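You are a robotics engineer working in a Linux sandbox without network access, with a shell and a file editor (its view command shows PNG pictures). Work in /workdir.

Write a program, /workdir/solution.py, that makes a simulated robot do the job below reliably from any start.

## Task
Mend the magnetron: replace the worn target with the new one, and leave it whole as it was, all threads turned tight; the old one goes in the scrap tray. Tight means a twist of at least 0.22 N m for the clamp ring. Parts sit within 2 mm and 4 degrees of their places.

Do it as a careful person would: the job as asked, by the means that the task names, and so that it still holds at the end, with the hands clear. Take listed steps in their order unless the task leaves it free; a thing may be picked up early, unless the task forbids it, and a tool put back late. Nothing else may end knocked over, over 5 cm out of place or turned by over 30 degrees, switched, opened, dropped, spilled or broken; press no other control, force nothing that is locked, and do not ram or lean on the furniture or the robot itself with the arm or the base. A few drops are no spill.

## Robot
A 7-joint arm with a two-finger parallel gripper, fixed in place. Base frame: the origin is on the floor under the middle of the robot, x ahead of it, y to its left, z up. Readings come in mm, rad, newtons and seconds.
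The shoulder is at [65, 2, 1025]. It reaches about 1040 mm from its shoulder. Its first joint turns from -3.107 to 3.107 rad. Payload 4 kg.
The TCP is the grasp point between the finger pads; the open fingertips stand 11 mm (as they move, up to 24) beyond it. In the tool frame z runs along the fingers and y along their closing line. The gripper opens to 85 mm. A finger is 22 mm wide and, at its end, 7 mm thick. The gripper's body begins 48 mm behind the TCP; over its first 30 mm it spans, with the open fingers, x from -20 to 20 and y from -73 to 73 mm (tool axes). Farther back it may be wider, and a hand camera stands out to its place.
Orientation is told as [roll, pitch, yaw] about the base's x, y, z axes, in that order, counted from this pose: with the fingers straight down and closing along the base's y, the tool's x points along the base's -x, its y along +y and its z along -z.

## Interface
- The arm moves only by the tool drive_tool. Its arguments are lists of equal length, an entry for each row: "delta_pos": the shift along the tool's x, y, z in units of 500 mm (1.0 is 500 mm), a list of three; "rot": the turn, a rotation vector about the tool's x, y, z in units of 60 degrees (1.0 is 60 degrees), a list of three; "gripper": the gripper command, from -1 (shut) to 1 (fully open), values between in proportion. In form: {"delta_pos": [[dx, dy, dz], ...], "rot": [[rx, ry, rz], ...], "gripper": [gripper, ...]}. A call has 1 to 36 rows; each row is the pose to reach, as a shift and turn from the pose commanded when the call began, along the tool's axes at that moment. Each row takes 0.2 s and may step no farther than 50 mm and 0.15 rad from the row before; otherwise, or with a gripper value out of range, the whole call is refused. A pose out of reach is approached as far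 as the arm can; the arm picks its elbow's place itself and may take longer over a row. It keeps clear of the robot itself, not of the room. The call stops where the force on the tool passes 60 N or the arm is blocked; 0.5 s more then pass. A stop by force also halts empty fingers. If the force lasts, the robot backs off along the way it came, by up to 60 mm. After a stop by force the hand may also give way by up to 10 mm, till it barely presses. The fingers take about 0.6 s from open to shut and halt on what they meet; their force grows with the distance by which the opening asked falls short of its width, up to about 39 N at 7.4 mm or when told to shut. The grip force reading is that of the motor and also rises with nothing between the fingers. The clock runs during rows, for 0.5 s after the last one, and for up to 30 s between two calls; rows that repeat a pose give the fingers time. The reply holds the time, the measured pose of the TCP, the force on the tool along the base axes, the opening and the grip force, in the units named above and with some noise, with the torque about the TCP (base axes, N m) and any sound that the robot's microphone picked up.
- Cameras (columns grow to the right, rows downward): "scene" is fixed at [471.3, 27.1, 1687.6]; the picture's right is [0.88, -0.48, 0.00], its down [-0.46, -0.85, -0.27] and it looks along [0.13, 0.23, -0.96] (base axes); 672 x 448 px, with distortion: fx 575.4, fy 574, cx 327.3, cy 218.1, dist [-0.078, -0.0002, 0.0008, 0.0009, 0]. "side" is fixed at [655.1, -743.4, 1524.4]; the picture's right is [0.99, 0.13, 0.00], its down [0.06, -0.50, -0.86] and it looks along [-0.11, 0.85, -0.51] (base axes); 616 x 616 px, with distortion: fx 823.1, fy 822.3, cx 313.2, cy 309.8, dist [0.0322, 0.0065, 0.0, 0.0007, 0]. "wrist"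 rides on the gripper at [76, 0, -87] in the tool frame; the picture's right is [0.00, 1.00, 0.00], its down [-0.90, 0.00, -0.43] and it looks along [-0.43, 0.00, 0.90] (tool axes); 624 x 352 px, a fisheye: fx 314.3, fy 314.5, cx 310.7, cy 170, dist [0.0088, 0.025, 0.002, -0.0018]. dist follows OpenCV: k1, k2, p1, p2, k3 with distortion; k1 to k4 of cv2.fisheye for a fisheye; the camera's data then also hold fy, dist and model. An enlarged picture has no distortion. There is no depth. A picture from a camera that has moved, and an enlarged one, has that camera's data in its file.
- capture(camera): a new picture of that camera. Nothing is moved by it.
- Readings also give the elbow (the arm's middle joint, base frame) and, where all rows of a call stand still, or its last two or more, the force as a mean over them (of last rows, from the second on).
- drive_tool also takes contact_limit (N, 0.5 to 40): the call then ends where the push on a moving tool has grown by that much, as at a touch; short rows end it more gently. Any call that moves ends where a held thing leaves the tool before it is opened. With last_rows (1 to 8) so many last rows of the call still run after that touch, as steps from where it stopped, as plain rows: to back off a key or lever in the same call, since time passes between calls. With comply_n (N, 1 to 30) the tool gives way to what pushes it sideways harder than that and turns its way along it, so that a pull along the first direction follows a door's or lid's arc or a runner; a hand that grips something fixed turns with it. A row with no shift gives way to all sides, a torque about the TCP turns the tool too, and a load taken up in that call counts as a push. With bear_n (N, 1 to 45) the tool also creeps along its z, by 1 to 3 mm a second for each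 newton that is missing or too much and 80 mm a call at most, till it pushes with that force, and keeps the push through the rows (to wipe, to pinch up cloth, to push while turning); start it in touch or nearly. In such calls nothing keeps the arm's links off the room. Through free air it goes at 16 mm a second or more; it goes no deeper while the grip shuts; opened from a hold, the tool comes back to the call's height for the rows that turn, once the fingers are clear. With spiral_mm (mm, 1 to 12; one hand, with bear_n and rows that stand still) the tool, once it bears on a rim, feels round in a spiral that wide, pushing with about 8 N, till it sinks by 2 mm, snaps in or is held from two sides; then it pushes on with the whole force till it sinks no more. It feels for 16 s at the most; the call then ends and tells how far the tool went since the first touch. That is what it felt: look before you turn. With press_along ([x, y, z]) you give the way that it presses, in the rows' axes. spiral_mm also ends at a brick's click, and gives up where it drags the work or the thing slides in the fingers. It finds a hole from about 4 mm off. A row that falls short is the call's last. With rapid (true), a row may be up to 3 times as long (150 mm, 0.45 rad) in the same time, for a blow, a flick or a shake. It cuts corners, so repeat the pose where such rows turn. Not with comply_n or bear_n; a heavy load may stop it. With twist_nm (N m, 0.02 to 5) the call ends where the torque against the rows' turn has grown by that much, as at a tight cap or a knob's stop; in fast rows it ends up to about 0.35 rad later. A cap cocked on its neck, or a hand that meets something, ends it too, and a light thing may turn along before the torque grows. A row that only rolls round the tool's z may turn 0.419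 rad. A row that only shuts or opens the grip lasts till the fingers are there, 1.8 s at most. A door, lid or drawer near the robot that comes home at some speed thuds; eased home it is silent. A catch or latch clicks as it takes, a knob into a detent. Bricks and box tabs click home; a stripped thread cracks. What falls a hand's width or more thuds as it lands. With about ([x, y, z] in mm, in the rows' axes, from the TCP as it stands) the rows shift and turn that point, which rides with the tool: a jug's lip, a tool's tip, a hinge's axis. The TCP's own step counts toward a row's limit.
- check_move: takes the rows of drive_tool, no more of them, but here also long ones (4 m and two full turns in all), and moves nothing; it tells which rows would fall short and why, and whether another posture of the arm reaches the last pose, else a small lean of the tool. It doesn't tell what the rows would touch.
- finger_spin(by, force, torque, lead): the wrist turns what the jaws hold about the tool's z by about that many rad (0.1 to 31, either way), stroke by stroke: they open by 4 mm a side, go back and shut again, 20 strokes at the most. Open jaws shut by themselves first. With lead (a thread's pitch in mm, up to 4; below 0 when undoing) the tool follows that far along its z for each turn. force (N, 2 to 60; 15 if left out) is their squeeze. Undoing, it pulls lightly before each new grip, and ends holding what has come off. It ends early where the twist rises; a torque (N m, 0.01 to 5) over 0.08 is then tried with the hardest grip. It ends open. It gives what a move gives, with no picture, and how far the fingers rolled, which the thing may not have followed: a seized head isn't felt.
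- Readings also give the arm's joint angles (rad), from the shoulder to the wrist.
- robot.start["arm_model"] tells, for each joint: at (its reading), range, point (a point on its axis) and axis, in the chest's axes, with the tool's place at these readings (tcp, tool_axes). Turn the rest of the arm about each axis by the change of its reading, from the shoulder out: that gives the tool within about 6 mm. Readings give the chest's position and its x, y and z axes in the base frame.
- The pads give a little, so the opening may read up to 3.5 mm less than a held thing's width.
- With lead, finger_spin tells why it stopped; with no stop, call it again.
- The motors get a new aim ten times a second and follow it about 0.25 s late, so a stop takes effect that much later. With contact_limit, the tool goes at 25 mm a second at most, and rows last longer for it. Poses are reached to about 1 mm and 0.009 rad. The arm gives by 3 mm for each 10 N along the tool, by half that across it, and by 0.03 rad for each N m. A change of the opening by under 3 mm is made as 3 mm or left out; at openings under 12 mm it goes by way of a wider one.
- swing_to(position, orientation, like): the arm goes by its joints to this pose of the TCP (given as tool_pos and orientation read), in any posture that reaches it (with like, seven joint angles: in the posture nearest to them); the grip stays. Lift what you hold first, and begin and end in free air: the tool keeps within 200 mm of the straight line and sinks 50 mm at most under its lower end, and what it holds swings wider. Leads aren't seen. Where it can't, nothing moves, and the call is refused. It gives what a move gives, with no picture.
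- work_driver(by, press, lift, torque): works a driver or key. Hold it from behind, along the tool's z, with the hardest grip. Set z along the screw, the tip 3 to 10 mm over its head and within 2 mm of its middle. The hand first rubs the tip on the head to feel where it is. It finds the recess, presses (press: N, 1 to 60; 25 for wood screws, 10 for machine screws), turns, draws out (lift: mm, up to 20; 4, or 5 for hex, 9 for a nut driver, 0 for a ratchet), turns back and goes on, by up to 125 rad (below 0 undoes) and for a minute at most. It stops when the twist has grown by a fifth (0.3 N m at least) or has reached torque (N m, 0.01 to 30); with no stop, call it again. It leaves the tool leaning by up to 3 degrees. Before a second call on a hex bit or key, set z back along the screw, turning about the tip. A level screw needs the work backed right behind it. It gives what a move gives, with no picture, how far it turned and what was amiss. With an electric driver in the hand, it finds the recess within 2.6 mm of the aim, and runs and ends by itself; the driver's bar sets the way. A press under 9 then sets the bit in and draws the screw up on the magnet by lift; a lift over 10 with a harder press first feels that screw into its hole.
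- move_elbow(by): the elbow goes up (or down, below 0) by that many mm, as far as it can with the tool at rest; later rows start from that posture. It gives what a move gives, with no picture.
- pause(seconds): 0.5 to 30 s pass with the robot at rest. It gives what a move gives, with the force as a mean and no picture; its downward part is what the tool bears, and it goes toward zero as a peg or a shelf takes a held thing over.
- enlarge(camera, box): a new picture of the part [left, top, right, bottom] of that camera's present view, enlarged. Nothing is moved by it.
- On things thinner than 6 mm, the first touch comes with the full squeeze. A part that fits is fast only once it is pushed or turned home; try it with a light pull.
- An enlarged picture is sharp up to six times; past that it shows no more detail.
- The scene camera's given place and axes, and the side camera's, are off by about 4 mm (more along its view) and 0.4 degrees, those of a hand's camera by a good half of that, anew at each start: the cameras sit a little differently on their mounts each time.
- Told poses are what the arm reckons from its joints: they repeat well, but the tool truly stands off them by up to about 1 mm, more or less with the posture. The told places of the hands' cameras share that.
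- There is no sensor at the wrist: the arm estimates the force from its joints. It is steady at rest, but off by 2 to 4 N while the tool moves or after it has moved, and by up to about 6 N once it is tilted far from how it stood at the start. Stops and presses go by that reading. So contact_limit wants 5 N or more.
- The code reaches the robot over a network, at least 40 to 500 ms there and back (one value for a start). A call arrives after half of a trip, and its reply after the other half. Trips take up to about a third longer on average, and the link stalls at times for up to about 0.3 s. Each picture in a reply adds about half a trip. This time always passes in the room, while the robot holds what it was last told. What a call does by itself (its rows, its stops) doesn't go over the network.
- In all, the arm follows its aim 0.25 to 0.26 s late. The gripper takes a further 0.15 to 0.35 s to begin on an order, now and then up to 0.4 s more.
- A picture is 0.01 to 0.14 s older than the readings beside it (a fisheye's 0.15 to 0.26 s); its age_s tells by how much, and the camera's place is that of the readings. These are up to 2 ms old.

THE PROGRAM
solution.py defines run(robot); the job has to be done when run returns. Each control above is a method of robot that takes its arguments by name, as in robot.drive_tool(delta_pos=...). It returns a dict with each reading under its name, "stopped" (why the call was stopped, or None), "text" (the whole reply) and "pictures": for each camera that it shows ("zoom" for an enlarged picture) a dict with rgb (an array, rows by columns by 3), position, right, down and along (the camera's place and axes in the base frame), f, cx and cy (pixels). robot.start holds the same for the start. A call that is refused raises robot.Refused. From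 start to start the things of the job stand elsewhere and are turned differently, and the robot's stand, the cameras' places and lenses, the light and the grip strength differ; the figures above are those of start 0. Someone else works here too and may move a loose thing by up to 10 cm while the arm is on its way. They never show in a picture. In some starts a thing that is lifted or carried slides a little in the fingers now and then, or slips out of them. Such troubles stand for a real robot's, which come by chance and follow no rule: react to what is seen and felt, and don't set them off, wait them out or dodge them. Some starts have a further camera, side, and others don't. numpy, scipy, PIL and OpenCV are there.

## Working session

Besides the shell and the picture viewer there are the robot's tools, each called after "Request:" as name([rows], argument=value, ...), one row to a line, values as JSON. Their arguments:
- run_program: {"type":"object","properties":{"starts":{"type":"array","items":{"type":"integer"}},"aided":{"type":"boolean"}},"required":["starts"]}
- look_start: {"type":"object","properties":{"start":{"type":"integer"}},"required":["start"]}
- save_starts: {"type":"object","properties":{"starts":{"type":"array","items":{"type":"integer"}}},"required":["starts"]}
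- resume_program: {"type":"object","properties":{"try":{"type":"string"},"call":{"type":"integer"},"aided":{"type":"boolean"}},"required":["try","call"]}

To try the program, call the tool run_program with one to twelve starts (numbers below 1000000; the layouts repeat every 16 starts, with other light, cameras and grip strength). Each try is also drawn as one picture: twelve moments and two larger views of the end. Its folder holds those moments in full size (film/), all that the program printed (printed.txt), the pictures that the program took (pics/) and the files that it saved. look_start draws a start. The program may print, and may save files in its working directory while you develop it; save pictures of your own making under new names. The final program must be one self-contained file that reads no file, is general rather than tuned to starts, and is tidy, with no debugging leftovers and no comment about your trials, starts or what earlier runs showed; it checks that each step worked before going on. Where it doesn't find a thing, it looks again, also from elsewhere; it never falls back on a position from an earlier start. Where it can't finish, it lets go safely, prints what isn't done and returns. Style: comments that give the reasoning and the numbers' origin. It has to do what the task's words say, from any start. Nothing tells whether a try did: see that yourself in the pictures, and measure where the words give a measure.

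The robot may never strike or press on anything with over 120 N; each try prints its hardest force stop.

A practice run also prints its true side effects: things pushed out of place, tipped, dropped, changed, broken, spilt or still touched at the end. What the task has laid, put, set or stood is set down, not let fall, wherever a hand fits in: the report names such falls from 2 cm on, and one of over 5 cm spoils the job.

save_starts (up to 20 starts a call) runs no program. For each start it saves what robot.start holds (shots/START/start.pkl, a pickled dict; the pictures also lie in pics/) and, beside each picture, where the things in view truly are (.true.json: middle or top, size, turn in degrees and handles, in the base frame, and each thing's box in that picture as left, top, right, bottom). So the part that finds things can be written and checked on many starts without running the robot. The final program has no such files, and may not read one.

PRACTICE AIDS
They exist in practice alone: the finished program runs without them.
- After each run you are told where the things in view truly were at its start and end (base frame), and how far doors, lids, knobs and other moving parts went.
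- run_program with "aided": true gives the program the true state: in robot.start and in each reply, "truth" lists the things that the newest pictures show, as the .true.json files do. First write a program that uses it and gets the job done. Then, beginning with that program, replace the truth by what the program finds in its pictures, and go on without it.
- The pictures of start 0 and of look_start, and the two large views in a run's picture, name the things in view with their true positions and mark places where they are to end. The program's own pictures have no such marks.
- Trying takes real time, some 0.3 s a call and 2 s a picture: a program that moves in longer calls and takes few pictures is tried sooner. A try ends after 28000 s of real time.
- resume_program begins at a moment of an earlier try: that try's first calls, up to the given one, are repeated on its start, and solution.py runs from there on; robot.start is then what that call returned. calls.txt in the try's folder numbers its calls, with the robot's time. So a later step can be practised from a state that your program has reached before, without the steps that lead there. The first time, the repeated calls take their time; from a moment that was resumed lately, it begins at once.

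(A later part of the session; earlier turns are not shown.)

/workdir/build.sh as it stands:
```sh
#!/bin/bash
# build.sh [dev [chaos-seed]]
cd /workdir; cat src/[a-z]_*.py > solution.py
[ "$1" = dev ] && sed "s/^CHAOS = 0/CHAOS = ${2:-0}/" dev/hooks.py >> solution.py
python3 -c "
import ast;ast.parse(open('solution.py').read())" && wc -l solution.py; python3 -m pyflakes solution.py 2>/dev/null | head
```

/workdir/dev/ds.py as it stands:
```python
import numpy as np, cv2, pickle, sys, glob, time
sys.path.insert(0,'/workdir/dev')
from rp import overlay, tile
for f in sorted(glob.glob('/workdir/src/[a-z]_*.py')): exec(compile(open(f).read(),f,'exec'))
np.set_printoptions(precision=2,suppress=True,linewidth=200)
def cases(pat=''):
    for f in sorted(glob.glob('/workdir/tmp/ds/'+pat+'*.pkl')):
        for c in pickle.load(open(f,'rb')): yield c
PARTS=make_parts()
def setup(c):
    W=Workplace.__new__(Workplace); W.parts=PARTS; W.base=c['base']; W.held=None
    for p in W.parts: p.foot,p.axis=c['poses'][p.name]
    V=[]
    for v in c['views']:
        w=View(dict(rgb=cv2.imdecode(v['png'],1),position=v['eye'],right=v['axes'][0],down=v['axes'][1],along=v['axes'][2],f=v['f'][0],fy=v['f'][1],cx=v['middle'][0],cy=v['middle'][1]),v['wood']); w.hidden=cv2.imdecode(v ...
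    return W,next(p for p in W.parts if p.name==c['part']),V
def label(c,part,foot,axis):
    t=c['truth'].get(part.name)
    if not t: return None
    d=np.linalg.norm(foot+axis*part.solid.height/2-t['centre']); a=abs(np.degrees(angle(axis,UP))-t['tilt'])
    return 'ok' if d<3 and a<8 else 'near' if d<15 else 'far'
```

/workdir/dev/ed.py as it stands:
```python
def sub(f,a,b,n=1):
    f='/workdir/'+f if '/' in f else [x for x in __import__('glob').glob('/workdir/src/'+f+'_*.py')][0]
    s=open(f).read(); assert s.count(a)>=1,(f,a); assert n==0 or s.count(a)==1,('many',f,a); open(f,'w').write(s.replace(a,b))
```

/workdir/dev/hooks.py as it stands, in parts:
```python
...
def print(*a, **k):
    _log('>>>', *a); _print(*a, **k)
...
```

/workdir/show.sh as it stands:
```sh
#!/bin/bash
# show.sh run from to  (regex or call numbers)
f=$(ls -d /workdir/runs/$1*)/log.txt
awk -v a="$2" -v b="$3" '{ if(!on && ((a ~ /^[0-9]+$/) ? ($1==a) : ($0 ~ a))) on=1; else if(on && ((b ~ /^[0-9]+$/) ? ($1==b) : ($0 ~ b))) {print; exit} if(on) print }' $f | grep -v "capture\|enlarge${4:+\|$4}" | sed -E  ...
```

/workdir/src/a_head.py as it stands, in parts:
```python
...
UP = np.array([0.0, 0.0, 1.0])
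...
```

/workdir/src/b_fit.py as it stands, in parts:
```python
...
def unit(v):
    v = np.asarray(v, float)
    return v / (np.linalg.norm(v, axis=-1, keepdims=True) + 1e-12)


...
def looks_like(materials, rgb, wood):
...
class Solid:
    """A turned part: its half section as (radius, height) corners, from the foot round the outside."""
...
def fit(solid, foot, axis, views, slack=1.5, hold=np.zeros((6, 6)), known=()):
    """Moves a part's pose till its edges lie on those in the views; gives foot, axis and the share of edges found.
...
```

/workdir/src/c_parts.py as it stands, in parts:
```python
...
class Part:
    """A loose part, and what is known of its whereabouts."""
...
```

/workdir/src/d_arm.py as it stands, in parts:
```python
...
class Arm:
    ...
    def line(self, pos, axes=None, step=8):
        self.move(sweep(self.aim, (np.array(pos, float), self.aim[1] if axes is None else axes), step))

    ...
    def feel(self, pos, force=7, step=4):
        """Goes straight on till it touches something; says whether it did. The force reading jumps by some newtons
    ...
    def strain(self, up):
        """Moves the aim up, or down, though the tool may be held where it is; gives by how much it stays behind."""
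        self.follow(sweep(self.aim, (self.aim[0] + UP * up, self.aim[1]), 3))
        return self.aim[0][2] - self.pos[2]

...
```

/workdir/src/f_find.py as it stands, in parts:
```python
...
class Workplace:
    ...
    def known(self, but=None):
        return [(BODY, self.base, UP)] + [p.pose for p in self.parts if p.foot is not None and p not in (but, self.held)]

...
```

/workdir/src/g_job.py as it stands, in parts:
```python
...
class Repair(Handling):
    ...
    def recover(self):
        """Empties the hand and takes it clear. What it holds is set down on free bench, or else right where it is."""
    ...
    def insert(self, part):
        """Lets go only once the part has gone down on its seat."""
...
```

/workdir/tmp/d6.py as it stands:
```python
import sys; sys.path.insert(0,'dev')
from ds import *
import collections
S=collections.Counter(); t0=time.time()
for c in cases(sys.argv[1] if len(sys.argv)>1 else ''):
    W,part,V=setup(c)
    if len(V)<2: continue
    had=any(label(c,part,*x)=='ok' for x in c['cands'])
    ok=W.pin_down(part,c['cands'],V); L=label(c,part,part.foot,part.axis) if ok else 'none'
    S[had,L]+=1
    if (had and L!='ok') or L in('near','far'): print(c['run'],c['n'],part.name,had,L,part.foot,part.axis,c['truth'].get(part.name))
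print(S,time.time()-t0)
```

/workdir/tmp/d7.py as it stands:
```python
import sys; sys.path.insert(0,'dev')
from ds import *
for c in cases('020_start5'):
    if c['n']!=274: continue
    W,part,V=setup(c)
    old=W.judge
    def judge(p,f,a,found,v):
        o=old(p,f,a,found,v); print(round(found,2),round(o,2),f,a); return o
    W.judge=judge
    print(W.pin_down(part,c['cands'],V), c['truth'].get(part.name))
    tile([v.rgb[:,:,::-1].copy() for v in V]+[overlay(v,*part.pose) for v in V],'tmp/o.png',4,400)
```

View /workdir/tmp/o.png

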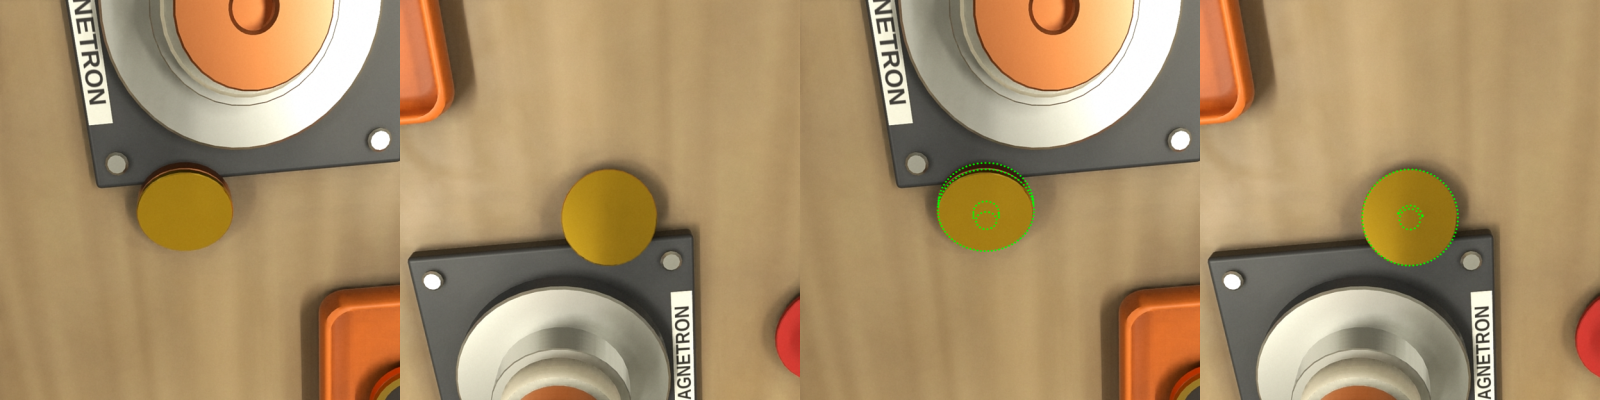

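```bash
cd /workdir && cat > tmp/d8.py <<'EOF'
import sys; sys.path.insert(0,'dev')
from ds import *
under = [(0, 0), (4, 0), (5, 1), (5, 6), (19, 6)]
C=[]
for c in cases():
    if c['part']!='new target': continue
    W,part,V=setup(c)
    g=[x for x in c['cands'] if label(c,part,*x)=='ok']
    if g and g[0][1][2]>0: C.append((c,V,g[0],W.known(part)))
for name,S in [('18.5',Solid(under + [(19, 13.5), (18.5, 14), (0, 14)], marks=[(19, 11)], faint=[(5, 1), (19, 13.5)])),
   ('18.75',Solid(under + [(19, 13.5), (18.75, 14), (0, 14)], marks=[(19, 11)], faint=[(5, 1), (19, 13.5)])),
   ('19',Solid(under + [(19, 14), (0, 14)], marks=[(19, 11)], faint=[(5, 1)])),
   ('both',Solid(under + [(19, 13.5), (18.5, 14), (0, 14)], marks=[(19, 11)], faint=[(5, 1)])),
   ('outer',Solid(under + [(19, 13.5), (18.5, 14), (0, 14)], marks=[(19, 11)], faint=[(5, 1),(18.5,14)])),]:
    R=[fit(S,*g,V,1.5,known=k) for c,V,g,k in C]
    print(name,np.array([r[2] for r in R]), np.mean([r[2] for r in R]).round(3))
    print('    dz',np.array([(r[0]+r[1]*7)[2]-c[0]['truth']['new target']['centre'][2] for r,c in zip(R,C)]).round(1))
EOF
python3 tmp/d8.py
```

```text
18.5 [0.68 0.69 0.83 0.65 0.65 0.92 0.69 0.68 0.67 0.89 0.68 0.75 0.72 0.91 0.69 0.74 0.59 0.82 0.7 ] 0.735
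    dz [ 0.2  0.8 -0.4  1.9  0.9 -0.3  0.4 -0.5 -0.5 -0.5 -0.4 -0.3 -1.1 -0.7 -0.2 -0.4 -0.7 -0.6  0.9]
18.75 [0.68 0.67 0.87 0.69 0.67 0.91 0.68 0.77 0.77 0.89 0.7  0.8  0.8  0.9  0.7  0.82 0.78 0.9  0.67] 0.773
    dz [-0.4  0.4 -1.4  1.3  0.3 -1.2 -0.1 -0.6 -0.7 -1.2 -0.7 -0.5 -1.5 -1.3 -0.6 -0.9 -1.  -0.6  0.7]
19 [0.66 0.64 0.84 0.63 0.63 0.91 0.72 0.77 0.78 0.9  0.74 0.7  0.77 0.89 0.71 0.8  0.82 0.89 0.65] 0.761
    dz [-0.7 -0.4 -2.3  0.6 -0.2 -2.6 -0.5 -0.8 -0.8 -1.8 -1.3 -1.1 -1.8 -2.2 -1.2 -1.2 -1.2 -1.1 -0.1]
both [0.67 0.66 0.78 0.66 0.65 0.89 0.71 0.73 0.73 0.85 0.69 0.71 0.7  0.92 0.7  0.76 0.71 0.88 0.72] 0.743
    dz [-0.1  0.4 -1.2  1.3  0.4 -0.8  0.1 -0.2 -0.2 -0.7 -0.8 -0.4 -1.2 -0.9 -0.7 -0.9 -0.6 -0.4  0.6]
outer [0.69 0.68 0.78 0.68 0.67 0.91 0.77 0.8  0.81 0.85 0.78 0.72 0.73 0.91 0.76 0.78 0.85 0.94 0.7 ] 0.779
    dz [-0.2  0.3 -1.6  1.1  0.2 -1.7 -0.1 -0.3 -0.3 -1.2 -0.8 -0.7 -1.5 -1.3 -0.9 -1.1 -0.6 -0.6  0.5]
```

```bash
cd /workdir && cat > tmp/ed1.py <<'EOF'
import sys; sys.path.insert(0,'dev')
from ed import sub
sub('c','''colours, own, face):''','''colours, own, faces):''')
sub('c','''        self.face = face            # between which radii its top face shows which colours
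''','''        self.faces = faces          # flat faces that tell its ends apart: height, radii, and colours
''')
sub('c','(19, 13.5), (18.5, 14), (0, 14)]','(19, 13.5), (18.65, 14), (0, 14)]')
sub('c','''    return [Part("dust cover", cover, 90, 4.5, 20, 10.5, 1.43, "red", "red", (0, 8, "red")),
            Part("shield", shield, 40, 5.5, 57, 27, 0.75, "grey wood glare dark", "grey glare", (20, 28, "grey glare")),
            Part("clamp ring", ring, 64, 5.5, 48, 3.5, 1.08, "yellow orange glare wood dark", "yellow",
                 (17.5, 23.5, "yellow glare")),
            Part("worn target", worn, 70, 2, 38, 7.5, 1.38, "yellow orange glare grey dark", "yellow orange",
                 (6, 14.5, "dark grey")),
            Part("new target", new, 70, 2, 38, 7.5, 1.38, "yellow orange glare dark", "yellow orange",
                 (0, 18, "yellow glare"))]
''','''    copper = (6, 7, 18, "orange glare")
    return [Part("dust cover", cover, 90, 4.5, 20, 10.5, 1.43, "red", "red", []),
            Part("shield", shield, 40, 5.5, 57, 27, 0.75, "grey wood glare dark", "grey glare",
                 [(55, 20, 28, "grey glare")]),
            Part("clamp ring", ring, 64, 5.5, 48, 3.5, 1.08, "yellow orange glare wood dark", "yellow",
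                 [(22.8, 17.5, 23.5, "yellow glare")]),
            Part("worn target", worn, 70, 2, 38, 7.5, 1.38, "yellow orange glare grey dark", "yellow orange",
                 [(14, 6, 14.5, "dark grey"), copper]),
            Part("new target", new, 70, 2, 38, 7.5, 1.38, "yellow orange glare dark", "yellow orange",
                 [(14, 0, 18, "yellow glare"), copper])]
''')
sub('f','''        on_face = (up > part.solid.height - 0.5) & (out >= part.face[0]) & (out <= part.face[1])
''','')
sub('f','''            if unit(view.eye - foot) @ axis > 0.5:      # at a flat angle, metal mirrors its surroundings
                face.extend(looks_like(part.face[2], rgb, view.wood)[seen & on_face])
''','''            if abs(unit(view.eye - foot) @ axis) > 0.5:     # at a flat angle, metal mirrors its surroundings
                for height, inner, outer, colours in part.faces:
                    on_face = (abs(up - height) < 0.5) & (out >= inner) & (out <= outer)
                    face.extend(looks_like(colours, rgb, view.wood)[seen & on_face])
''')
EOF
python3 tmp/ed1.py && python3 tmp/d7.py && time python3 tmp/d6.py
```

```text
0.71 0.71 [553.42 414.89 740.42] [ 0.2  -0.2   0.96]
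0.65 0.0 [557.7  410.92 759.17] [-0.23  0.21 -0.95]
0.71 0.71 [553.41 414.89 740.41] [ 0.2  -0.2   0.96]
0.72 0.72 [553.4  414.89 740.41] [ 0.2  -0.2   0.96]
0.72 0.72 [553.43 414.9  740.41] [ 0.2  -0.2   0.96]
0.72 0.72 [553.42 414.89 740.4 ] [ 0.2  -0.2   0.96]
0.72 0.72 [553.43 414.89 740.42] [ 0.2  -0.2   0.96]
0.72 0.72 [553.43 414.9  740.41] [ 0.2  -0.2   0.96]
True {'name': 'new target', 'centre': [554.0, 414.0, 748.0], 'size': [38.0, 38.0, 14.0], 'yaw': -135.0, 'tilt': 18, 'foot_top_z': [735.0, 761.0]}
Counter({(True, 'ok'): 98, (False, 'none'): 10}) 95.72270035743713
real	1m36.020s
user	1m36.340s
sys	0m0.164s
```

```bash
cd /workdir && ./build.sh dev
```

```text
1694 solution.py
```

Request:
run_program(starts=[4,6,7], aided=true)

```text
start 4: the program ran to its end; ended at 898 s after 561 calls; force stops 0; side effects: none; picture: runs/021_start4/film.png
truly, at the start (base frame, mm): new target middle [537.0, 471.0, 747.0], turned -162.0 degrees; shield middle [488.0, 304.0, 808.0], turned -45.0 degrees; dust cover middle [488.0, 304.0, 842.0], turned -45.0 degrees; scrap tray top [658.0, 234.0, 744.0], turned -45.0 degrees
truly, at the end (base frame, mm): new target middle [488.0, 304.0, 817.0], turned -166.0 degrees; shield middle [488.0, 304.0, 808.0], turned -25.0 degrees; dust cover middle [488.0, 304.0, 842.0], turned -48.0 degrees; worn target middle [659.0, 234.0, 751.0], turned -100.0 degrees; scrap tray top [658.0, 234.0, 744.0], turned -45.0 degrees; white specimen carton left front ear middle [77.0, 488.0, 741.0], turned to -0.0 degrees (shut 90.0, open 0.0); white specimen carton inner wall middle [188.0, 526.0, 741.0], turned to 0.0 degrees (shut 90.0, open 0.0); white specimen carton wall top middle [169.0, 545.0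, 741.0], turned to 0.0 degrees (shut 90.0, open 0.0); white specimen carton front wall middle [150.0, 564.0, 741.0], turned to -0.0 degrees (shut 90.0, open 0.0); white specimen carton left side middle [1.0, 564.0, 741.0], turned to -0.0 degrees (shut 90.0, open 0.0)
truly, parts that move: white specimen carton inner wall turns from 90 (shut) to 0 (open) degrees: 0 at the start, 0 to 0 on the way, 0 at the end; white specimen carton wall top turns from 90 (shut) to 0 (open) degrees: 0 at the start, 0 to 0 on the way, 0 at the end; white specimen carton right front ear turns from 90 (shut) to 0 (open) degrees: -0 at the start, -0 to -0 on the way, -0 at the end; white specimen carton front wall turns from 90 (shut) to 0 (open) degrees: -0 at the start, -0 to -0 on the way, -0 at the end; white specimen carton left front ear turns from 90 (shut) to 0 (open) degrees: -0 at the start, -0 to -0 on the way, -0 at the end; white specimen carton left side turns from 90 (shut) to 0 (open) degrees: -0 at the start, -0 to -0 on the way, -0 at the end; white specimen carton right side turns from 90 (shut) to 0 (open) degrees: -0 at the start, -0 to -0 on the way, -0 at the end
done: find the magnetron
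done: find the new target
done: take the dust cover off
done: take the shield off
unscrew the clamp ring: it slipped out of the fingers
done: unscrew the clamp ring
done: put the worn target in the scrap tray
done: fit the new target
the ring holds 0.58 N m after 3.0 turns
done: screw the clamp ring tight
done: press the shield on
press the dust cover on: the arm didn't get there (stopped in row 3: the held thing left the tool; the commanded pose is now the measured one)
done: press the dust cover on
done: see that the worn target is still in the tray

start 6: the program ran to its end; ended at 1026 s after 567 calls; force stops 0; side effects: none; picture: runs/021_start6/film.png
truly, at the start (base frame, mm): new target middle [578.0, 312.0, 747.0], turned 31.0 degrees; shield middle [594.0, 410.0, 808.0], turned -45.0 degrees; dust cover middle [594.0, 410.0, 842.0], turned -45.0 degrees; scrap tray top [764.0, 340.0, 744.0], turned -45.0 degrees
truly, at the end (base frame, mm): new target middle [593.0, 411.0, 817.0], turned 36.0 degrees; shield middle [594.0, 410.0, 808.0], turned -30.0 degrees; dust cover middle [594.0, 410.0, 842.0], turned -53.0 degrees; worn target middle [765.0, 344.0, 751.0], turned -105.0 degrees; scrap tray top [764.0, 340.0, 744.0], turned -45.0 degrees
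truly, parts that move: white specimen carton inner wall turns from 90 (shut) to 0 (open) degrees: 0 at the start, 0 to 0 on the way, 0 at the end; white specimen carton wall top turns from 90 (shut) to 0 (open) degrees: 0 at the start, 0 to 0 on the way, 0 at the end; white specimen carton right front ear turns from 90 (shut) to 0 (open) degrees: -0 at the start, -0 to -0 on the way, -0 at the end; white specimen carton front wall turns from 90 (shut) to 0 (open) degrees: -0 at the start, -0 to -0 on the way, -0 at the end; white specimen carton left front ear turns from 90 (shut) to 0 (open) degrees: -0 at the start, -0 to -0 on the way, -0 at the end; white specimen carton right side turns from 90 (shut) to 0 (open) degrees: -0 at the start, -0 to -0 on the way, -0 at the end
done: find the magnetron
done: find the new target
done: take the dust cover off
done: take the shield off
done: unscrew the clamp ring
done: put the worn target in the scrap tray
done: fit the new target
the ring holds 0.58 N m after 3.0 turns
done: screw the clamp ring tight
done: press the shield on
press the dust cover on: I don't feel it
press the dust cover on: I don't feel it
press the dust cover on: I don't feel it
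done: press the dust cover on
done: see that the worn target is still in the tray

start 7: the program ran to its end; ended at 762 s after 495 calls; force stops 0; side effects: none; picture: runs/021_start7/film.png
truly, at the start (base frame, mm): new target middle [400.0, 317.0, 748.0], turned 146.0 degrees; shield middle [453.0, 269.0, 808.0], turned -45.0 degrees; dust cover middle [453.0, 269.0, 842.0], turned -45.0 degrees; scrap tray top [622.0, 198.0, 744.0], turned -45.0 degrees; white specimen carton inner wall middle [153.0, 490.0, 741.0], turned to 0.0 degrees (shut 90.0, open 0.0); white specimen carton wall top middle [134.0, 509.0, 741.0], turned to 0.0 degrees (shut 90.0, open 0.0); white specimen carton front wall middle [115.0, 529.0, 741.0], turned to -0.0 degrees (shut 90.0, open 0.0); white specimen carton right front ear middle [191.0, 602.0, 741.0], turned to -0.0 degrees (shut 90.0, open 0.0); white specimen carton left front ear middle [41.0, 453.0, 741.0], turned to -0.0 degrees (shut 90.0, open 0.0)
truly, at the end (base frame, mm): new target middle [453.0, 269.0, 817.0], turned 87.0 degrees; shield middle [453.0, 269.0, 808.0], turned -32.0 degrees; dust cover middle [453.0, 269.0, 842.0], turned -48.0 degrees; worn target middle [622.0, 199.0, 751.0], turned 15.0 degrees; scrap tray top [622.0, 198.0, 744.0], turned -45.0 degrees; white specimen carton left front ear middle [41.0, 453.0, 741.0], turned to -0.0 degrees (shut 90.0, open 0.0); white specimen carton inner wall middle [153.0, 490.0, 741.0], turned to 0.0 degrees (shut 90.0, open 0.0); white specimen carton wall top middle [134.0, 509.0, 741.0], turned to 0.0 degrees (shut 90.0, open 0.0); white specimen carton front wall middle [115.0, 529.0, 741.0], turned to -0.0 degrees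 (shut 90.0, open 0.0); white specimen carton left side middle [-35.0, 529.0, 741.0], turned to -0.0 degrees (shut 90.0, open 0.0)
truly, parts that move: white specimen carton inner wall turns from 90 (shut) to 0 (open) degrees: 0 at the start, 0 to 0 on the way, 0 at the end; white specimen carton wall top turns from 90 (shut) to 0 (open) degrees: 0 at the start, 0 to 0 on the way, 0 at the end; white specimen carton front wall turns from 90 (shut) to 0 (open) degrees: -0 at the start, -0 to -0 on the way, -0 at the end; white specimen carton right front ear turns from 90 (shut) to 0 (open) degrees: -0 at the start, -0 to -0 on the way, -0 at the end; white specimen carton left front ear turns from 90 (shut) to 0 (open) degrees: -0 at the start, -0 to -0 on the way, -0 at the end; white specimen carton left side turns from 90 (shut) to 0 (open) degrees: -0 at the start, -0 to -0 on the way, -0 at the end
done: find the magnetron
done: find the new target
done: take the dust cover off
done: take the shield off
done: unscrew the clamp ring
done: put the worn target in the scrap tray
done: fit the new target
the ring holds 0.50 N m after 3.0 turns
done: screw the clamp ring tight
done: press the shield on
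done: press the dust cover on
done: see that the worn target is still in the tray
```

```bash
cd /workdir && python3 dev/st.py 021; grep -n "I don't feel it" runs/021_start6/log.txt | head -3; W=170 ./show.sh 021_start6 "done: press the shield" "done: press the dust" "fit dust\|hover>\|travel\|fit " | head -90
```

```text
021_start4 | SIGHT N | C C C | S S S | R [it slipped out o] R R | W W W | N N N | R!ERR R!ERR R [>>> the ring hol] R | S S S S | C!ERR C C [the held thing l] C C | W |
021_start6 | SIGHT N | C C C | S S S | R R | W W W | N N N | R R R [>>> the ring hol] R | S S S S | C C C [I don't feel it] C [I don't feel it] C [I don't feel it] C C | W |
021_start7 | SIGHT N | C C C | S S S | R R | W W W | N N N | R R R [>>> the ring hol] R | S S S S | C C C C | W |
{'N': [0.63, 0.65, 0.73], 'C': [0.68, 0.68, 0.71], 'S': [0.56, 0.59, 0.71], 'R': [0.58, 0.63, 0.71], 'W': [0.8, 0.84, 0.87]}
704:>>> press the dust cover on: I don't feel it
730:>>> press the dust cover on: I don't feel it
756:>>> press the dust cover on: I don't feel it
>>> done: press the shield on
  ## PIN dust cover True 0.9s [499.42 492.9  740.03] err [-0.58  0.9   0.03] tilt 0.0 true 0
453 pick>reach_round>fingers 1 [500.0, 493.0, 800.2] [0.01, 0.0, -0.92] F [2.2, 0.9, 0.0] Tz 0.02 g 32.9 j1.3 e1224
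454 pick>reach_round>line 2 [500.0, 493.0, 800.2] [0.01, 0.0, -0.92] F [2.2, 0.8, 0.0] Tz 0.01 g 32.9 j1.3 e1224
455 reach_round>lower>feel 1 10 [500.0, 493.1, 799.3] [0.01, 0.0, -0.92] F [1.2, -0.2, 0.7] Tz 0.04 g 32.9 j1.3 e1223
456 reach_round>settle>line 2 [500.0, 493.1, 799.4] [0.01, 0.0, -0.92] F [1.3, -0.1, 0.7] Tz 0.04 g 32.9 j1.3 e1223
457 reach_round>settle>line 2 [498.8, 493.0, 799.3] [0.01, 0.0, -0.92] F [2.0, 0.4, -0.3] Tz -0.01 g 32.9 j1.3 e1224
458 reach_round>settle>line 2 [500.1, 492.9, 799.3] [-0.01, -0.0, -0.92] F [0.5, 0.7, 1.2] Tz 0.09 g 32.9 j1.3 e1219
459 reach_round>settle>line 2 [499.0, 492.7, 799.3] [-0.01, -0.0, -0.92] F [-0.1, -0.8, 1.4] Tz 0.09 g 32.9 j1.3 e1220
  ## PIN dust cover True 0.0s [499.45 493.05 740.03] err [-0.55  1.05  0.03] tilt 0.0 true 0
461 reach_round>lower>feel 5 10 [499.6, 493.0, 775.6] [-0.01, -0.0, -0.92] F [-1.5, 0.1, 0.8] Tz 0.18 g 32.9 j1.3 e1209
462 reach_round>settle>line 2 [499.4, 493.2, 774.7] [-0.01, -0.0, -0.92] F [-1.3, -0.1, 1.1] Tz 0.17 g 32.9 j1.3 e1208
463 take_hold>grip>fingers 1 [499.3, 493.2, 774.7] [-0.92] F [-0.9, -0.1, -0.1] Tz 0.12 g 20.0 j1.3 e1211
464 pick>pull_out>strain 5 [498.8, 492.8, 789.7] [-0.92] F [1.5, 0.0, -2.2] Tz 0.13 g 20.0 j1.3 e1218
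  ## HAND dust cover 0.1s [-0.06  0.3  34.75] [-0.01  0.   -1.  ] err [-0.7   0.82 -0.05] tilt 0.3 true 0
  ## HAND dust cover 0.1s [ 0.67 -0.14 34.66] [-0.01 -0.   -1.  ] err [-0.82  1.04 -0.36] tilt 0.4 true 0
469 insert>settle>line 2 [594.0, 411.2, 884.0] [-0.0, -0.01, -1.31] F [-1.6, -0.7, 0.8] Tz 0.15 g 20.0 j1.1 e1232
470 refit>insert>feel 9 7 [593.7, 411.2, 866.2] [-0.0, -0.01, -1.31] F [0.6, 0.5, 2.1] Tz 0.08 g 20.0 j1.1 e1228 stopped in row 9: TOUCH
471 refit>insert>feel 4 7 [593.7, 411.2, 866.2] [-0.0, -0.01, -1.31] F [1.6, 0.1, 2.2] Tz 0.06 g 20.0 j1.1 e1228 stopped in row 4: TOUCH
472 insert>let_go>fingers 1 [593.7, 411.3, 866.2] [-0.0, -0.01, -1.31] F [2.2, 0.3, 1.5] Tz 0.05 g 32.9 j1.1 e1228
473 insert>let_go>line 6 [594.1, 410.9, 905.4] [-0.0, -0.01, -1.31] F [1.1, 0.0, -1.6] Tz 0.05 g 32.9 j1.1 e1236
  ## PIN dust cover True 0.8s [593.81 410.96 830.92] err [-0.19  0.96 -0.08] tilt 0.0 true 0
483 press>straddle>fingers 1 [593.6, 410.8, 894.0] [-2.48] F [2.0, 0.7, 0.9] Tz 0.08 g 31.3 j-0.0 e1240
484 straddle>lower>feel 5 10 [593.8, 411.5, 870.8] [-2.48] F [0.9, -2.4, 2.2] Tz 0.12 g 31.3 j-0.0 e1235
485 straddle>settle>line 2 [593.8, 411.4, 868.8] [-2.48] F [-0.6, -1.2, 1.9] Tz 0.15 g 31.3 j-0.0 e1234
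486 refit>press>feel 4 7 [594.0, 411.5, 862.4] [-2.48] F [-2.9, -0.3, 7.3] Tz 0.18 g 31.3 j-0.0 e1233
>>> press the dust cover on: I don't feel it
487 recover>line 6 [593.2, 411.0, 889.4] [-2.48] F [1.6, 1.3, 0.4] Tz 0.2 g 31.3 j-0.0 e1240
  ## PIN dust cover True 0.8s [593.1  410.72 831.11] err [-0.9   0.72  0.11] tilt 0.0 true 0
498 press>straddle>fingers 1 [593.8, 411.3, 894.7] [-2.48] F [-0.8, -0.2, -0.9] Tz 0.1 g 31.5 j-0.0 e1239
499 straddle>lower>feel 5 10 [593.7, 411.2, 870.7] [-2.48] F [-0.3, -1.1, 2.3] Tz 0.11 g 31.5 j-0.0 e1234
500 straddle>settle>line 2 [593.6, 411.3, 868.9] [-2.48] F [-0.2, -1.0, 3.0] Tz 0.12 g 31.5 j-0.0 e1234
501 straddle>settle>line 2 [593.7, 411.4, 869.1] [-2.48] F [-0.2, -1.1, 3.0] Tz 0.14 g 31.5 j-0.0 e1234
502 refit>press>feel 4 7 [593.9, 411.6, 862.3] [-2.48] F [0.3, 1.9, 6.3] Tz 0.16 g 31.5 j-0.0 e1234
>>> press the dust cover on: I don't feel it
503 recover>line 6 [593.2, 411.0, 890.5] [-2.48] F [0.8, 1.0, -2.4] Tz 0.08 g 31.5 j-0.0 e1239
  ## PIN dust cover True 1.0s [592.98 410.82 831.23] err [-0.02  0.82  0.23] tilt 0.0 true 0
514 press>straddle>fingers 1 [593.4, 410.8, 895.3] [-2.48] F [-0.1, 0.6, 0.6] Tz 0.07 g 30.8 j0.0 e1242
515 straddle>lower>feel 5 10 [593.6, 410.8, 871.5] [-2.48] F [0.7, 1.4, 0.5] Tz 0.15 g 30.8 j0.0 e1236
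516 straddle>settle>line 2 [593.5, 410.8, 869.6] [-2.48] F [-0.1, 0.5, 0.6] Tz 0.12 g 30.8 j0.0 e1236
517 refit>press>feel 4 7 [594.1, 411.2, 862.5] [-2.48] F [-0.3, -1.4, 3.0] Tz 0.14 g 30.8 j0.0 e1233 stopped in row 4: TOUCH
518 refit>press>feel 3 7 [594.0, 411.4, 862.3] [-2.48] F [-1.2, -1.7, 8.2] Tz 0.16 g 30.8 j0.0 e1234
>>> press the dust cover on: I don't feel it
519 recover>line 6 [593.6, 410.9, 890.0] [-2.48] F [-1.3, 0.1, -1.5] Tz 0.09 g 30.8 j0.0 e1241
  ## PIN dust cover True 0.8s [592.9  410.94 830.62] err [-0.1   0.94 -0.38] tilt 0.0 true 0
530 press>straddle>fingers 1 [593.9, 410.8, 894.6] [-2.49] F [-0.7, 0.3, 0.0] Tz 0.25 g 30.8 j-0.0 e1239
531 straddle>lower>feel 5 10 [593.3, 410.7, 870.5] [-2.49] F [0.4, 1.2, 0.8] Tz 0.09 g 30.8 j-0.0 e1235
532 straddle>settle>line 2 [593.2, 410.9, 868.5] [-2.49] F [0.0, 0.1, 1.1] Tz 0.1 g 30.8 j-0.0 e1234
533 refit>press>feel 4 7 [593.8, 411.4, 862.7] [-2.49] F [0.9, -1.7, 3.6] Tz 0.25 g 30.8 j-0.0 e1232 stopped in row 4: TOUCH
534 refit>press>feel 3 7 [593.8, 411.5, 862.7] [-2.49] F [-0.1, -1.5, 2.3] Tz 0.25 g 30.8 j-0.0 e1232 stopped in row 3: TOUCH
535 refit>press>bear 10 20 [594.1, 411.5, 861.7] [-2.49] F [-4.0, -3.9, 20.4] Tz 0.26 g 31.5 j-0.0 e1234
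536 press>bear>strain 3 [594.1, 411.5, 862.2] [-2.49] F [-0.1, -2.2, 12.1] Tz 0.23 g 31.3 j-0.0 e1233
537 press>bear>strain 2 [594.1, 411.5, 862.3] [-2.49] F [1.3, -0.9, 7.0] Tz 0.22 g 30.8 j-0.0 e1233
538 press>bear>strain 1 [593.8, 411.5, 862.4] [-2.49] F [1.1, -0.8, 3.9] Tz 0.21 g 30.8 j-0.0 e1232
539 press>bear>strain 1 [593.8, 411.4, 862.5] [-2.49] F [1.2, -0.5, 3.0] Tz 0.23 g 30.8 j-0.0 e1232
540 press>bear>strain 1 [593.5, 411.4, 863.7] [-2.49] F [0.0, -0.8, 0.1] Tz 0.18 g 30.8 j-0.0 e1233
541 refit>press>bear 10 33 [594.0, 411.7, 861.0] [0.0, 0.02, -2.49] F [-8.6, -5.9, 32.5] Tz 0.13 g 29.2 j-0.0 e1236 heard: snap
542 press>bear>strain 4 [594.1, 412.2, 860.9] [0.0, 0.01, -2.48] F [-4.3, -2.5, 20.5] Tz 0.08 g 29.7 j-0.0 e1233
543 press>bear>strain 3 [594.1, 412.2, 861.2] [-2.48] F [-1.2, -0.4, 12.2] Tz 0.09 g 28.8 j-0.0 e1233
544 press>bear>strain 2 [594.2, 412.2, 861.3] [-2.48] F [0.3, 0.8, 7.2] Tz 0.08 g 28.3 j-0.0 e1233
545 press>bear>strain 1 [594.3, 412.1, 861.4] [-2.48] F [1.1, 1.4, 4.6] Tz 0.07 g 28.1 j-0.0 e1233
546 press>bear>strain 1 [593.7, 411.1, 861.5] [-2.49] F [0.6, 0.3, 2.0] Tz 0.12 g 31.3 j-0.0 e1233 stopped in row 1: the held thing left the tool
547 refit>press>line 4 [593.7, 411.6, 881.4] [-2.48] F [1.2, -0.9, -1.2] Tz 0.14 g 31.5 j-0.0 e1238
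  ## PIN dust cover True 0.7s [593.38 411.   829.49] err [-0.62  1.   -0.51] tilt 0.0 true 0
>>> done: press the dust cover on
```

```bash
cd /workdir && W=200 ./show.sh 021_start4 "done: take the shield" "done: unscrew" "hover>\|fit clamp\|roll\|strain" | tail -32; echo; grep -E "PIN clamp|PIN dust" runs/021_start4/log.txt | tail -12; W=200 ./show.sh 021_start4 "done: press the shield" "done: press the dust" "fit dust\|hover>\|travel\|fit " | grep -B12 -A3 "didn't get"
```

```text
156 unscrew>straddle>fingers 1 [488.7, 302.9, 894.5] [1.66] F [0.1, 1.7, -0.8] Tz -0.05 g 61.2 j-1.8 e1351
157 straddle>lower>feel 13 10 [488.5, 302.7, 829.5] [1.66] F [-1.2, 1.6, -0.7] Tz 0.2 g 61.2 j-1.8 e1327
158 straddle>settle>line 2 [488.4, 302.5, 827.6] [1.66] F [0.6, 2.3, -0.3] Tz 0.17 g 61.2 j-1.8 e1326
159 take_hold>grip>fingers 1 [487.5, 302.6, 827.9] [1.66] F [-3.3, 0.6, 0.0] Tz 0.04 g 47.9 j-1.8 e1327
165 park>unscrew>fingers 1 [487.5, 304.0, 829.5] [-0.42] F [-0.6, 0.4, -0.8] Tz -0.07 g 61.6 j1.7 e1308
168 take_hold>grip>fingers 1 [487.3, 302.5, 828.4] [0.0, 0.01, 1.66] F [-3.5, 0.4, 0.4] Tz -0.1 g 47.9 j-1.8 e1326
174 park>unscrew>fingers 1 [487.4, 304.0, 830.1] [-0.42] F [0.4, 2.0, 0.2] Tz -0.02 g 61.6 j1.7 e1307
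177 take_hold>grip>fingers 1 [487.5, 302.2, 828.6] [0.0, 0.01, 1.66] F [-3.8, -0.3, 1.9] Tz 0.02 g 47.9 j-1.8 e1327
183 park>unscrew>fingers 1 [487.2, 304.1, 830.6] [-0.42] F [-0.5, 1.6, 0.2] Tz -0.04 g 61.2 j1.7 e1308
186 take_hold>grip>fingers 1 [487.4, 302.7, 829.5] [1.66] F [-1.7, -0.3, 0.0] Tz -0.05 g 47.9 j-1.8 e1327
192 park>unscrew>fingers 1 [487.4, 304.0, 831.0] [-0.42] F [0.4, 2.1, 0.9] Tz -0.04 g 61.6 j1.7 e1308
195 take_hold>grip>fingers 1 [487.6, 302.5, 830.2] [1.66] F [-3.8, 0.7, 2.2] Tz 0.0 g 47.9 j-1.8 e1328
200 set_down>carry>travel 3 [488.9, 302.5, 859.4] [0.0, -0.01, -1.82] F [2.0, 1.1, -1.0] Tz -0.16 g 37.4 j0.5 e1342 stopped in row 3: the held thing left the tool
>>> unscrew the clamp ring: it slipped out of the fingers
201 recover>fingers 1 [488.9, 302.5, 859.3] [0.0, -0.01, -1.82] F [1.9, 0.9, -1.0] Tz -0.17 g 61.2 j0.5 e1342
202 recover pause [488.9, 302.5, 859.3] [0.0, -0.01, -1.82] F [2.1, 1.0, -0.9] Tz -0.15 g 61.2 j0.5 e1342
203 recover>line 6 [488.2, 302.7, 895.4] [0.0, -0.01, -1.82] F [-0.1, 1.9, -0.6] Tz -0.15 g 61.2 j0.5 e1355
  ## PIN clamp ring True 1.0s [488.47 302.87 805.79] err [ 0.47 -1.13 -0.81] tilt 0.0 true 0
213 unscrew>straddle>fingers 1 [488.3, 302.2, 894.8] [1.66] F [-0.1, 0.9, -1.3] Tz -0.04 g 61.2 j-1.9 e1356
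214 straddle>lower>feel 13 10 [488.3, 302.0, 832.8] [1.66] F [-0.3, 0.9, 0.7] Tz 0.12 g 61.2 j-1.9 e1334
215 straddle>settle>line 2 [488.1, 302.1, 830.8] [1.66] F [0.6, 0.3, 1.4] Tz 0.19 g 61.2 j-1.9 e1333
216 take_hold>grip>fingers 1 [487.2, 302.0, 831.2] [1.65] F [-1.7, -1.6, 2.1] Tz 0.17 g 48.2 j-1.9 e1333
220 set_down>carry>travel 4 [487.7, 302.3, 863.9] [3.06] F [-0.2, 0.5, 0.4] Tz -0.03 g 48.2 j-0.7 e1352
221 set_down>carry>travel 8 [590.7, 374.2, 863.7] [-3.14] F [-0.2, 0.2, -2.0] Tz -0.07 g 48.2 j-0.6 e1263
  ## HAND clamp ring 0.1s [-0.71 -0.18 25.12] [-0.   -0.01 -1.  ] err [ 1.02 -0.52 -1.03] tilt 0.3 true 0
224 park>set_down>line 8 [590.3, 374.2, 789.2] [-3.14] F [-0.7, 1.2, -1.0] Tz 0.12 g 48.2 j-0.6 e1235
226 park>set_down>feel 9 7 [590.9, 374.5, 764.4] [-3.14] F [-1.4, 0.9, 0.8] Tz 0.16 g 48.2 j-0.6 e1222 stopped in row 9: TOUCH
227 park>set_down>feel 6 7 [591.0, 374.5, 764.4] [-3.14] F [-1.1, 1.2, 0.3] Tz 0.16 g 48.2 j-0.6 e1222 stopped in row 5: TOUCH
228 set_down>let_go>fingers 1 [591.1, 374.6, 764.4] [-3.14] F [-0.8, 1.4, 0.2] Tz 0.16 g 61.6 j-0.6 e1222
229 set_down>let_go>line 6 [590.5, 373.9, 802.4] [-3.14] F [-0.6, 1.2, -0.4] Tz -0.16 g 61.6 j-0.6 e1241
  ## PIN clamp ring True 1.2s [590.33 373.84 739.15] err [ 0.33 -2.16 -0.45] tilt 0.0 true 0
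>>> done: unscrew the clamp ring

  ## PIN clamp ring True 0.9s [488.54 302.91 802.5 ] err [ 0.54 -1.09 -1.1 ] tilt 0.0 true 0
  ## PIN clamp ring True 1.0s [488.47 302.87 805.79] err [ 0.47 -1.13 -0.81] tilt 0.0 true 0
  ## PIN clamp ring True 1.2s [590.33 373.84 739.15] err [ 0.33 -2.16 -0.45] tilt 0.0 true 0
  ## PIN clamp ring True 1.1s [590.85 373.41 740.93] err [ 0.85 -2.59  1.33] tilt 0.0 true 0
  ## PIN clamp ring True 0.1s [591.49 373.64 740.9 ] err [ 1.49 -2.36  1.3 ] tilt 0.0 true 0
  ## PIN clamp ring True 1.1s [488.26 302.75 805.84] err [ 0.26 -1.25 -0.76] tilt 0.0 true 0
  ## PIN clamp ring True 1.0s [488.28 302.66 802.82] err [ 0.28 -1.34 -0.78] tilt 0.0 true 0
  ## PIN dust cover True 0.8s [412.18 204.79 738.29] err [ 0.18 -2.21 -1.71] tilt 0.0 true 0
  ## PIN dust cover True 0.0s [411.72 205.24 738.3 ] err [-0.28 -1.76 -1.7 ] tilt 0.0 true 0
  ## PIN dust cover True 0.8s [488.65 302.88 829.9 ] err [ 0.65 -1.12 -1.1 ] tilt 0.0 true 0
  ## PIN dust cover True 0.7s [488.13 302.76 828.44] err [ 0.13 -1.24 -1.56] tilt 0.0 true 0
  ## PIN dust cover True 1.0s [488.3  302.76 828.68] err [ 0.3  -1.24 -1.32] tilt 0.0 true 0
511 straddle>settle>line 2 [488.5, 302.8, 867.9] [-2.53] F [0.9, 0.7, 2.0] Tz 0.02 g 31.0 j0.1 e1352
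512 straddle>settle>line 2 [488.5, 302.7, 868.0] [-2.52] F [0.5, 0.2, 1.9] Tz 0.0 g 31.0 j0.1 e1353
513 refit>press>feel 4 7 [487.7, 302.0, 861.9] [-2.52] F [0.9, 0.3, 2.4] Tz 0.05 g 31.0 j0.1 e1352 stopped in row 4: TOUCH
514 refit>press>feel 3 7 [487.8, 302.1, 861.9] [-2.52] F [0.5, 0.5, 1.2] Tz 0.01 g 31.0 j0.1 e1352 stopped in row 3: TOUCH
515 refit>press>bear 10 20 [487.7, 302.3, 861.3] [-0.0, 0.01, -2.52] F [-5.0, -3.2, 19.9] Tz 0.01 g 31.7 j0.1 e1352
516 press>bear>strain 3 [487.7, 302.3, 861.8] [-2.53] F [-1.6, -0.9, 8.8] Tz 0.01 g 31.0 j0.1 e1351
517 press>bear>strain 2 [487.8, 302.3, 862.0] [-2.52] F [-1.2, 0.7, 3.9] Tz -0.01 g 31.0 j0.1 e1351
518 press>bear>strain 1 [487.8, 302.3, 862.0] [-2.53] F [0.2, 0.6, 2.0] Tz 0.01 g 31.0 j0.1 e1352
519 refit>press>bear 10 33 [487.9, 302.5, 859.2] [-2.53] F [-7.6, -4.1, 33.1] Tz 0.01 g 36.0 j0.1 e1350 heard: snap
520 press>bear>strain 4 [488.0, 302.5, 860.6] [-2.53] F [-4.0, -1.8, 18.7] Tz -0.08 g 29.5 j0.1 e1351
521 press>bear>strain 3 [488.1, 302.5, 860.9] [-2.53] F [-0.8, 0.1, 8.3] Tz -0.09 g 28.8 j0.1 e1351
522 refit>press>line 4 [488.4, 302.5, 875.3] [-2.52] F [1.8, 1.5, 0.5] Tz -0.12 g 31.0 j0.1 e1356 stopped in row 3: the held thing left the tool
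>>> press the dust cover on: the arm didn't get there (stopped in row 3: the held thing left the tool
523 recover>line 4 [488.2, 302.3, 895.2] [-2.52] F [-0.5, 1.3, 0.7] Tz -0.13 g 31.7 j0.1 e1362
  ## PIN dust cover True 0.7s [488.13 302.76 828.44] err [ 0.13 -1.24 -1.56] tilt 0.0 true 0
533 press>straddle>fingers 1 [488.2, 302.5, 894.0] [-2.53] F [-0.3, 1.6, 0.1] Tz 0.01 g 31.7 j0.0 e1361
```

```bash
cd /workdir && cat > tmp/ed2.py <<'EOF'
import sys; sys.path.insert(0,'dev')
from ed import sub
sub('d','''        """Goes straight on till it touches something; says whether it did. The force reading jumps by some newtons
        as the arm moves, so a touch counts only if a second go gets no farther."""''',
'''        """Goes straight on till it touches something; says whether it did. The arm gives and lags, so a touch shows
        only if the way leads some 10 mm farther. The force reading jumps by some newtons as the arm moves, so it
        counts only if a second go gets no farther."""''')
sub('f','top - UP * 12, force=6','top - UP * 18, force=6')
sub('g','arm.feel(pos - UP * 10)','arm.feel(pos - UP * 16)')
sub('g','(arm.pos[2] - home[2] + 5), step=3)','(arm.pos[2] - home[2] + 10), step=3)')
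sub('g','arm.feel(arm.aim[0] - UP * 12)','arm.feel(arm.aim[0] - UP * 20)')
sub('g','''        arm.line(arm.aim[0] + UP * 20)
        return home''','''        arm.strain(10)
        return home''')
sub('g','''                print(f"{name}: {trouble}")
                self.recover()
''','''                print(f"{name}: {trouble}")
                with contextlib.suppress(Trouble, self.arm.robot.Refused):
                    self.recover()
''')
sub('g','''        with contextlib.suppress(Trouble):
            arm.line(arm.aim[0] + UP * np.clip(''','''        arm.line(arm.aim[0] + UP * np.clip(''')
EOF
python3 tmp/ed2.py && ./build.sh dev 1
```

```text
1695 solution.py
```

Request:
run_program(starts=[12,13], aided=true)

```text
start 12: the program ran to its end; ended at 1245 s after 758 calls; force stops 0; side effects: none; picture: runs/022_start12/film.png
truly, at the start (base frame, mm): new target middle [469.0, 422.0, 748.0], turned 106.0 degrees; shield middle [452.0, 340.0, 808.0], turned -45.0 degrees; dust cover middle [452.0, 340.0, 842.0], turned -45.0 degrees; scrap tray top [622.0, 269.0, 744.0], turned -45.0 degrees; scrap tray middle [622.0, 269.0, 750.0], turned -45.0 degrees
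truly, at the end (base frame, mm): new target middle [452.0, 339.0, 817.0], turned 110.0 degrees; shield middle [452.0, 340.0, 808.0], turned -18.0 degrees; dust cover middle [452.0, 340.0, 842.0], turned -104.0 degrees; worn target middle [623.0, 269.0, 751.0], turned -90.0 degrees; scrap tray top [623.0, 269.0, 744.0], turned -45.0 degrees
truly, parts that move: white specimen carton inner wall turns from 90 (shut) to 0 (open) degrees: 0 at the start, 0 to 0 on the way, 0 at the end; white specimen carton wall top turns from 90 (shut) to 0 (open) degrees: 0 at the start, 0 to 0 on the way, 0 at the end; white specimen carton right front ear turns from 90 (shut) to 0 (open) degrees: -0 at the start, -0 to -0 on the way, -0 at the end; white specimen carton front wall turns from 90 (shut) to 0 (open) degrees: -0 at the start, -0 to -0 on the way, -0 at the end; white specimen carton left front ear turns from 90 (shut) to 0 (open) degrees: -0 at the start, -0 to -0 on the way, -0 at the end; white specimen carton right side turns from 90 (shut) to 0 (open) degrees: -0 at the start, -0 to -0 on the way, -0 at the end; white specimen carton left side turns from 90 (shut) to 0 (open) degrees: -0 at the start, -0 to -0 on the way, -0 at the end
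done: find the magnetron
done: find the new target
done: take the dust cover off
take the shield off: dropped
take the shield off: dropped
done: take the shield off
done: unscrew the clamp ring
done: put the worn target in the scrap tray
fit the new target: the new target isn't where it was
fit the new target: dropped
done: fit the new target
the ring holds 0.51 N m after 3.1 turns
done: screw the clamp ring tight
done: press the shield on
press the dust cover on: dropped
press the dust cover on: the dust cover isn't where it was
press the dust cover on: the dust cover isn't where it was
press the dust cover on: the dust cover isn't where it was
press the dust cover on: the dust cover isn't where it was
press the dust cover on: dropped
done: press the dust cover on
done: see that the worn target is still in the tray

start 13: the program ran to its end; ended at 945 s after 618 calls; force stops 0; side effects: none; picture: runs/022_start13/film.png
truly, at the start (base frame, mm): new target middle [410.0, 504.0, 747.0], turned 59.0 degrees; shield middle [488.0, 304.0, 808.0], turned -45.0 degrees; dust cover middle [488.0, 304.0, 842.0], turned -45.0 degrees; scrap tray top [658.0, 234.0, 744.0], turned -45.0 degrees
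truly, at the end (base frame, mm): new target middle [488.0, 304.0, 817.0], turned -121.0 degrees; shield middle [488.0, 304.0, 808.0], turned -55.0 degrees; dust cover middle [488.0, 304.0, 842.0], turned 9.0 degrees; worn target middle [659.0, 234.0, 751.0], turned -90.0 degrees; scrap tray top [658.0, 234.0, 744.0], turned -45.0 degrees; white specimen carton left front ear middle [77.0, 488.0, 741.0], turned to -0.0 degrees (shut 90.0, open 0.0); white specimen carton inner wall middle [188.0, 526.0, 741.0], turned to 0.0 degrees (shut 90.0, open 0.0); white specimen carton wall top middle [169.0, 545.0, 741.0], turned to 0.0 degrees (shut 90.0, open 0.0); white specimen carton front wall middle [150.0, 564.0, 741.0], turned to -0.0 degrees (shut 90.0, open 0.0); white specimen carton left side middle [1.0, 564.0, 741.0], turned to -0.0 degrees (shut 90.0, open 0.0)
truly, parts that move: white specimen carton inner wall turns from 90 (shut) to 0 (open) degrees: 0 at the start, 0 to 0 on the way, 0 at the end; white specimen carton wall top turns from 90 (shut) to 0 (open) degrees: 0 at the start, 0 to 0 on the way, 0 at the end; white specimen carton right front ear turns from 90 (shut) to 0 (open) degrees: -0 at the start, -0 to -0 on the way, -0 at the end; white specimen carton front wall turns from 90 (shut) to 0 (open) degrees: -0 at the start, -0 to -0 on the way, -0 at the end; white specimen carton left front ear turns from 90 (shut) to 0 (open) degrees: -0 at the start, -0 to -0 on the way, -0 at the end; white specimen carton left side turns from 90 (shut) to 0 (open) degrees: -0 at the start, -0 to -0 on the way, -0 at the end; white specimen carton right side turns from 90 (shut) to 0 (open) degrees: -0 at the start, -0 to -0 on the way, -0 at the end
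done: find the magnetron
done: find the new target
done: take the dust cover off
take the shield off: dropped
take the shield off: dropped
done: take the shield off
done: unscrew the clamp ring
done: put the worn target in the scrap tray
fit the new target: dropped
done: fit the new target
the ring holds 0.48 N m after 3.0 turns
done: screw the clamp ring tight
done: press the shield on
done: press the dust cover on
done: see that the worn target is still in the tray
```

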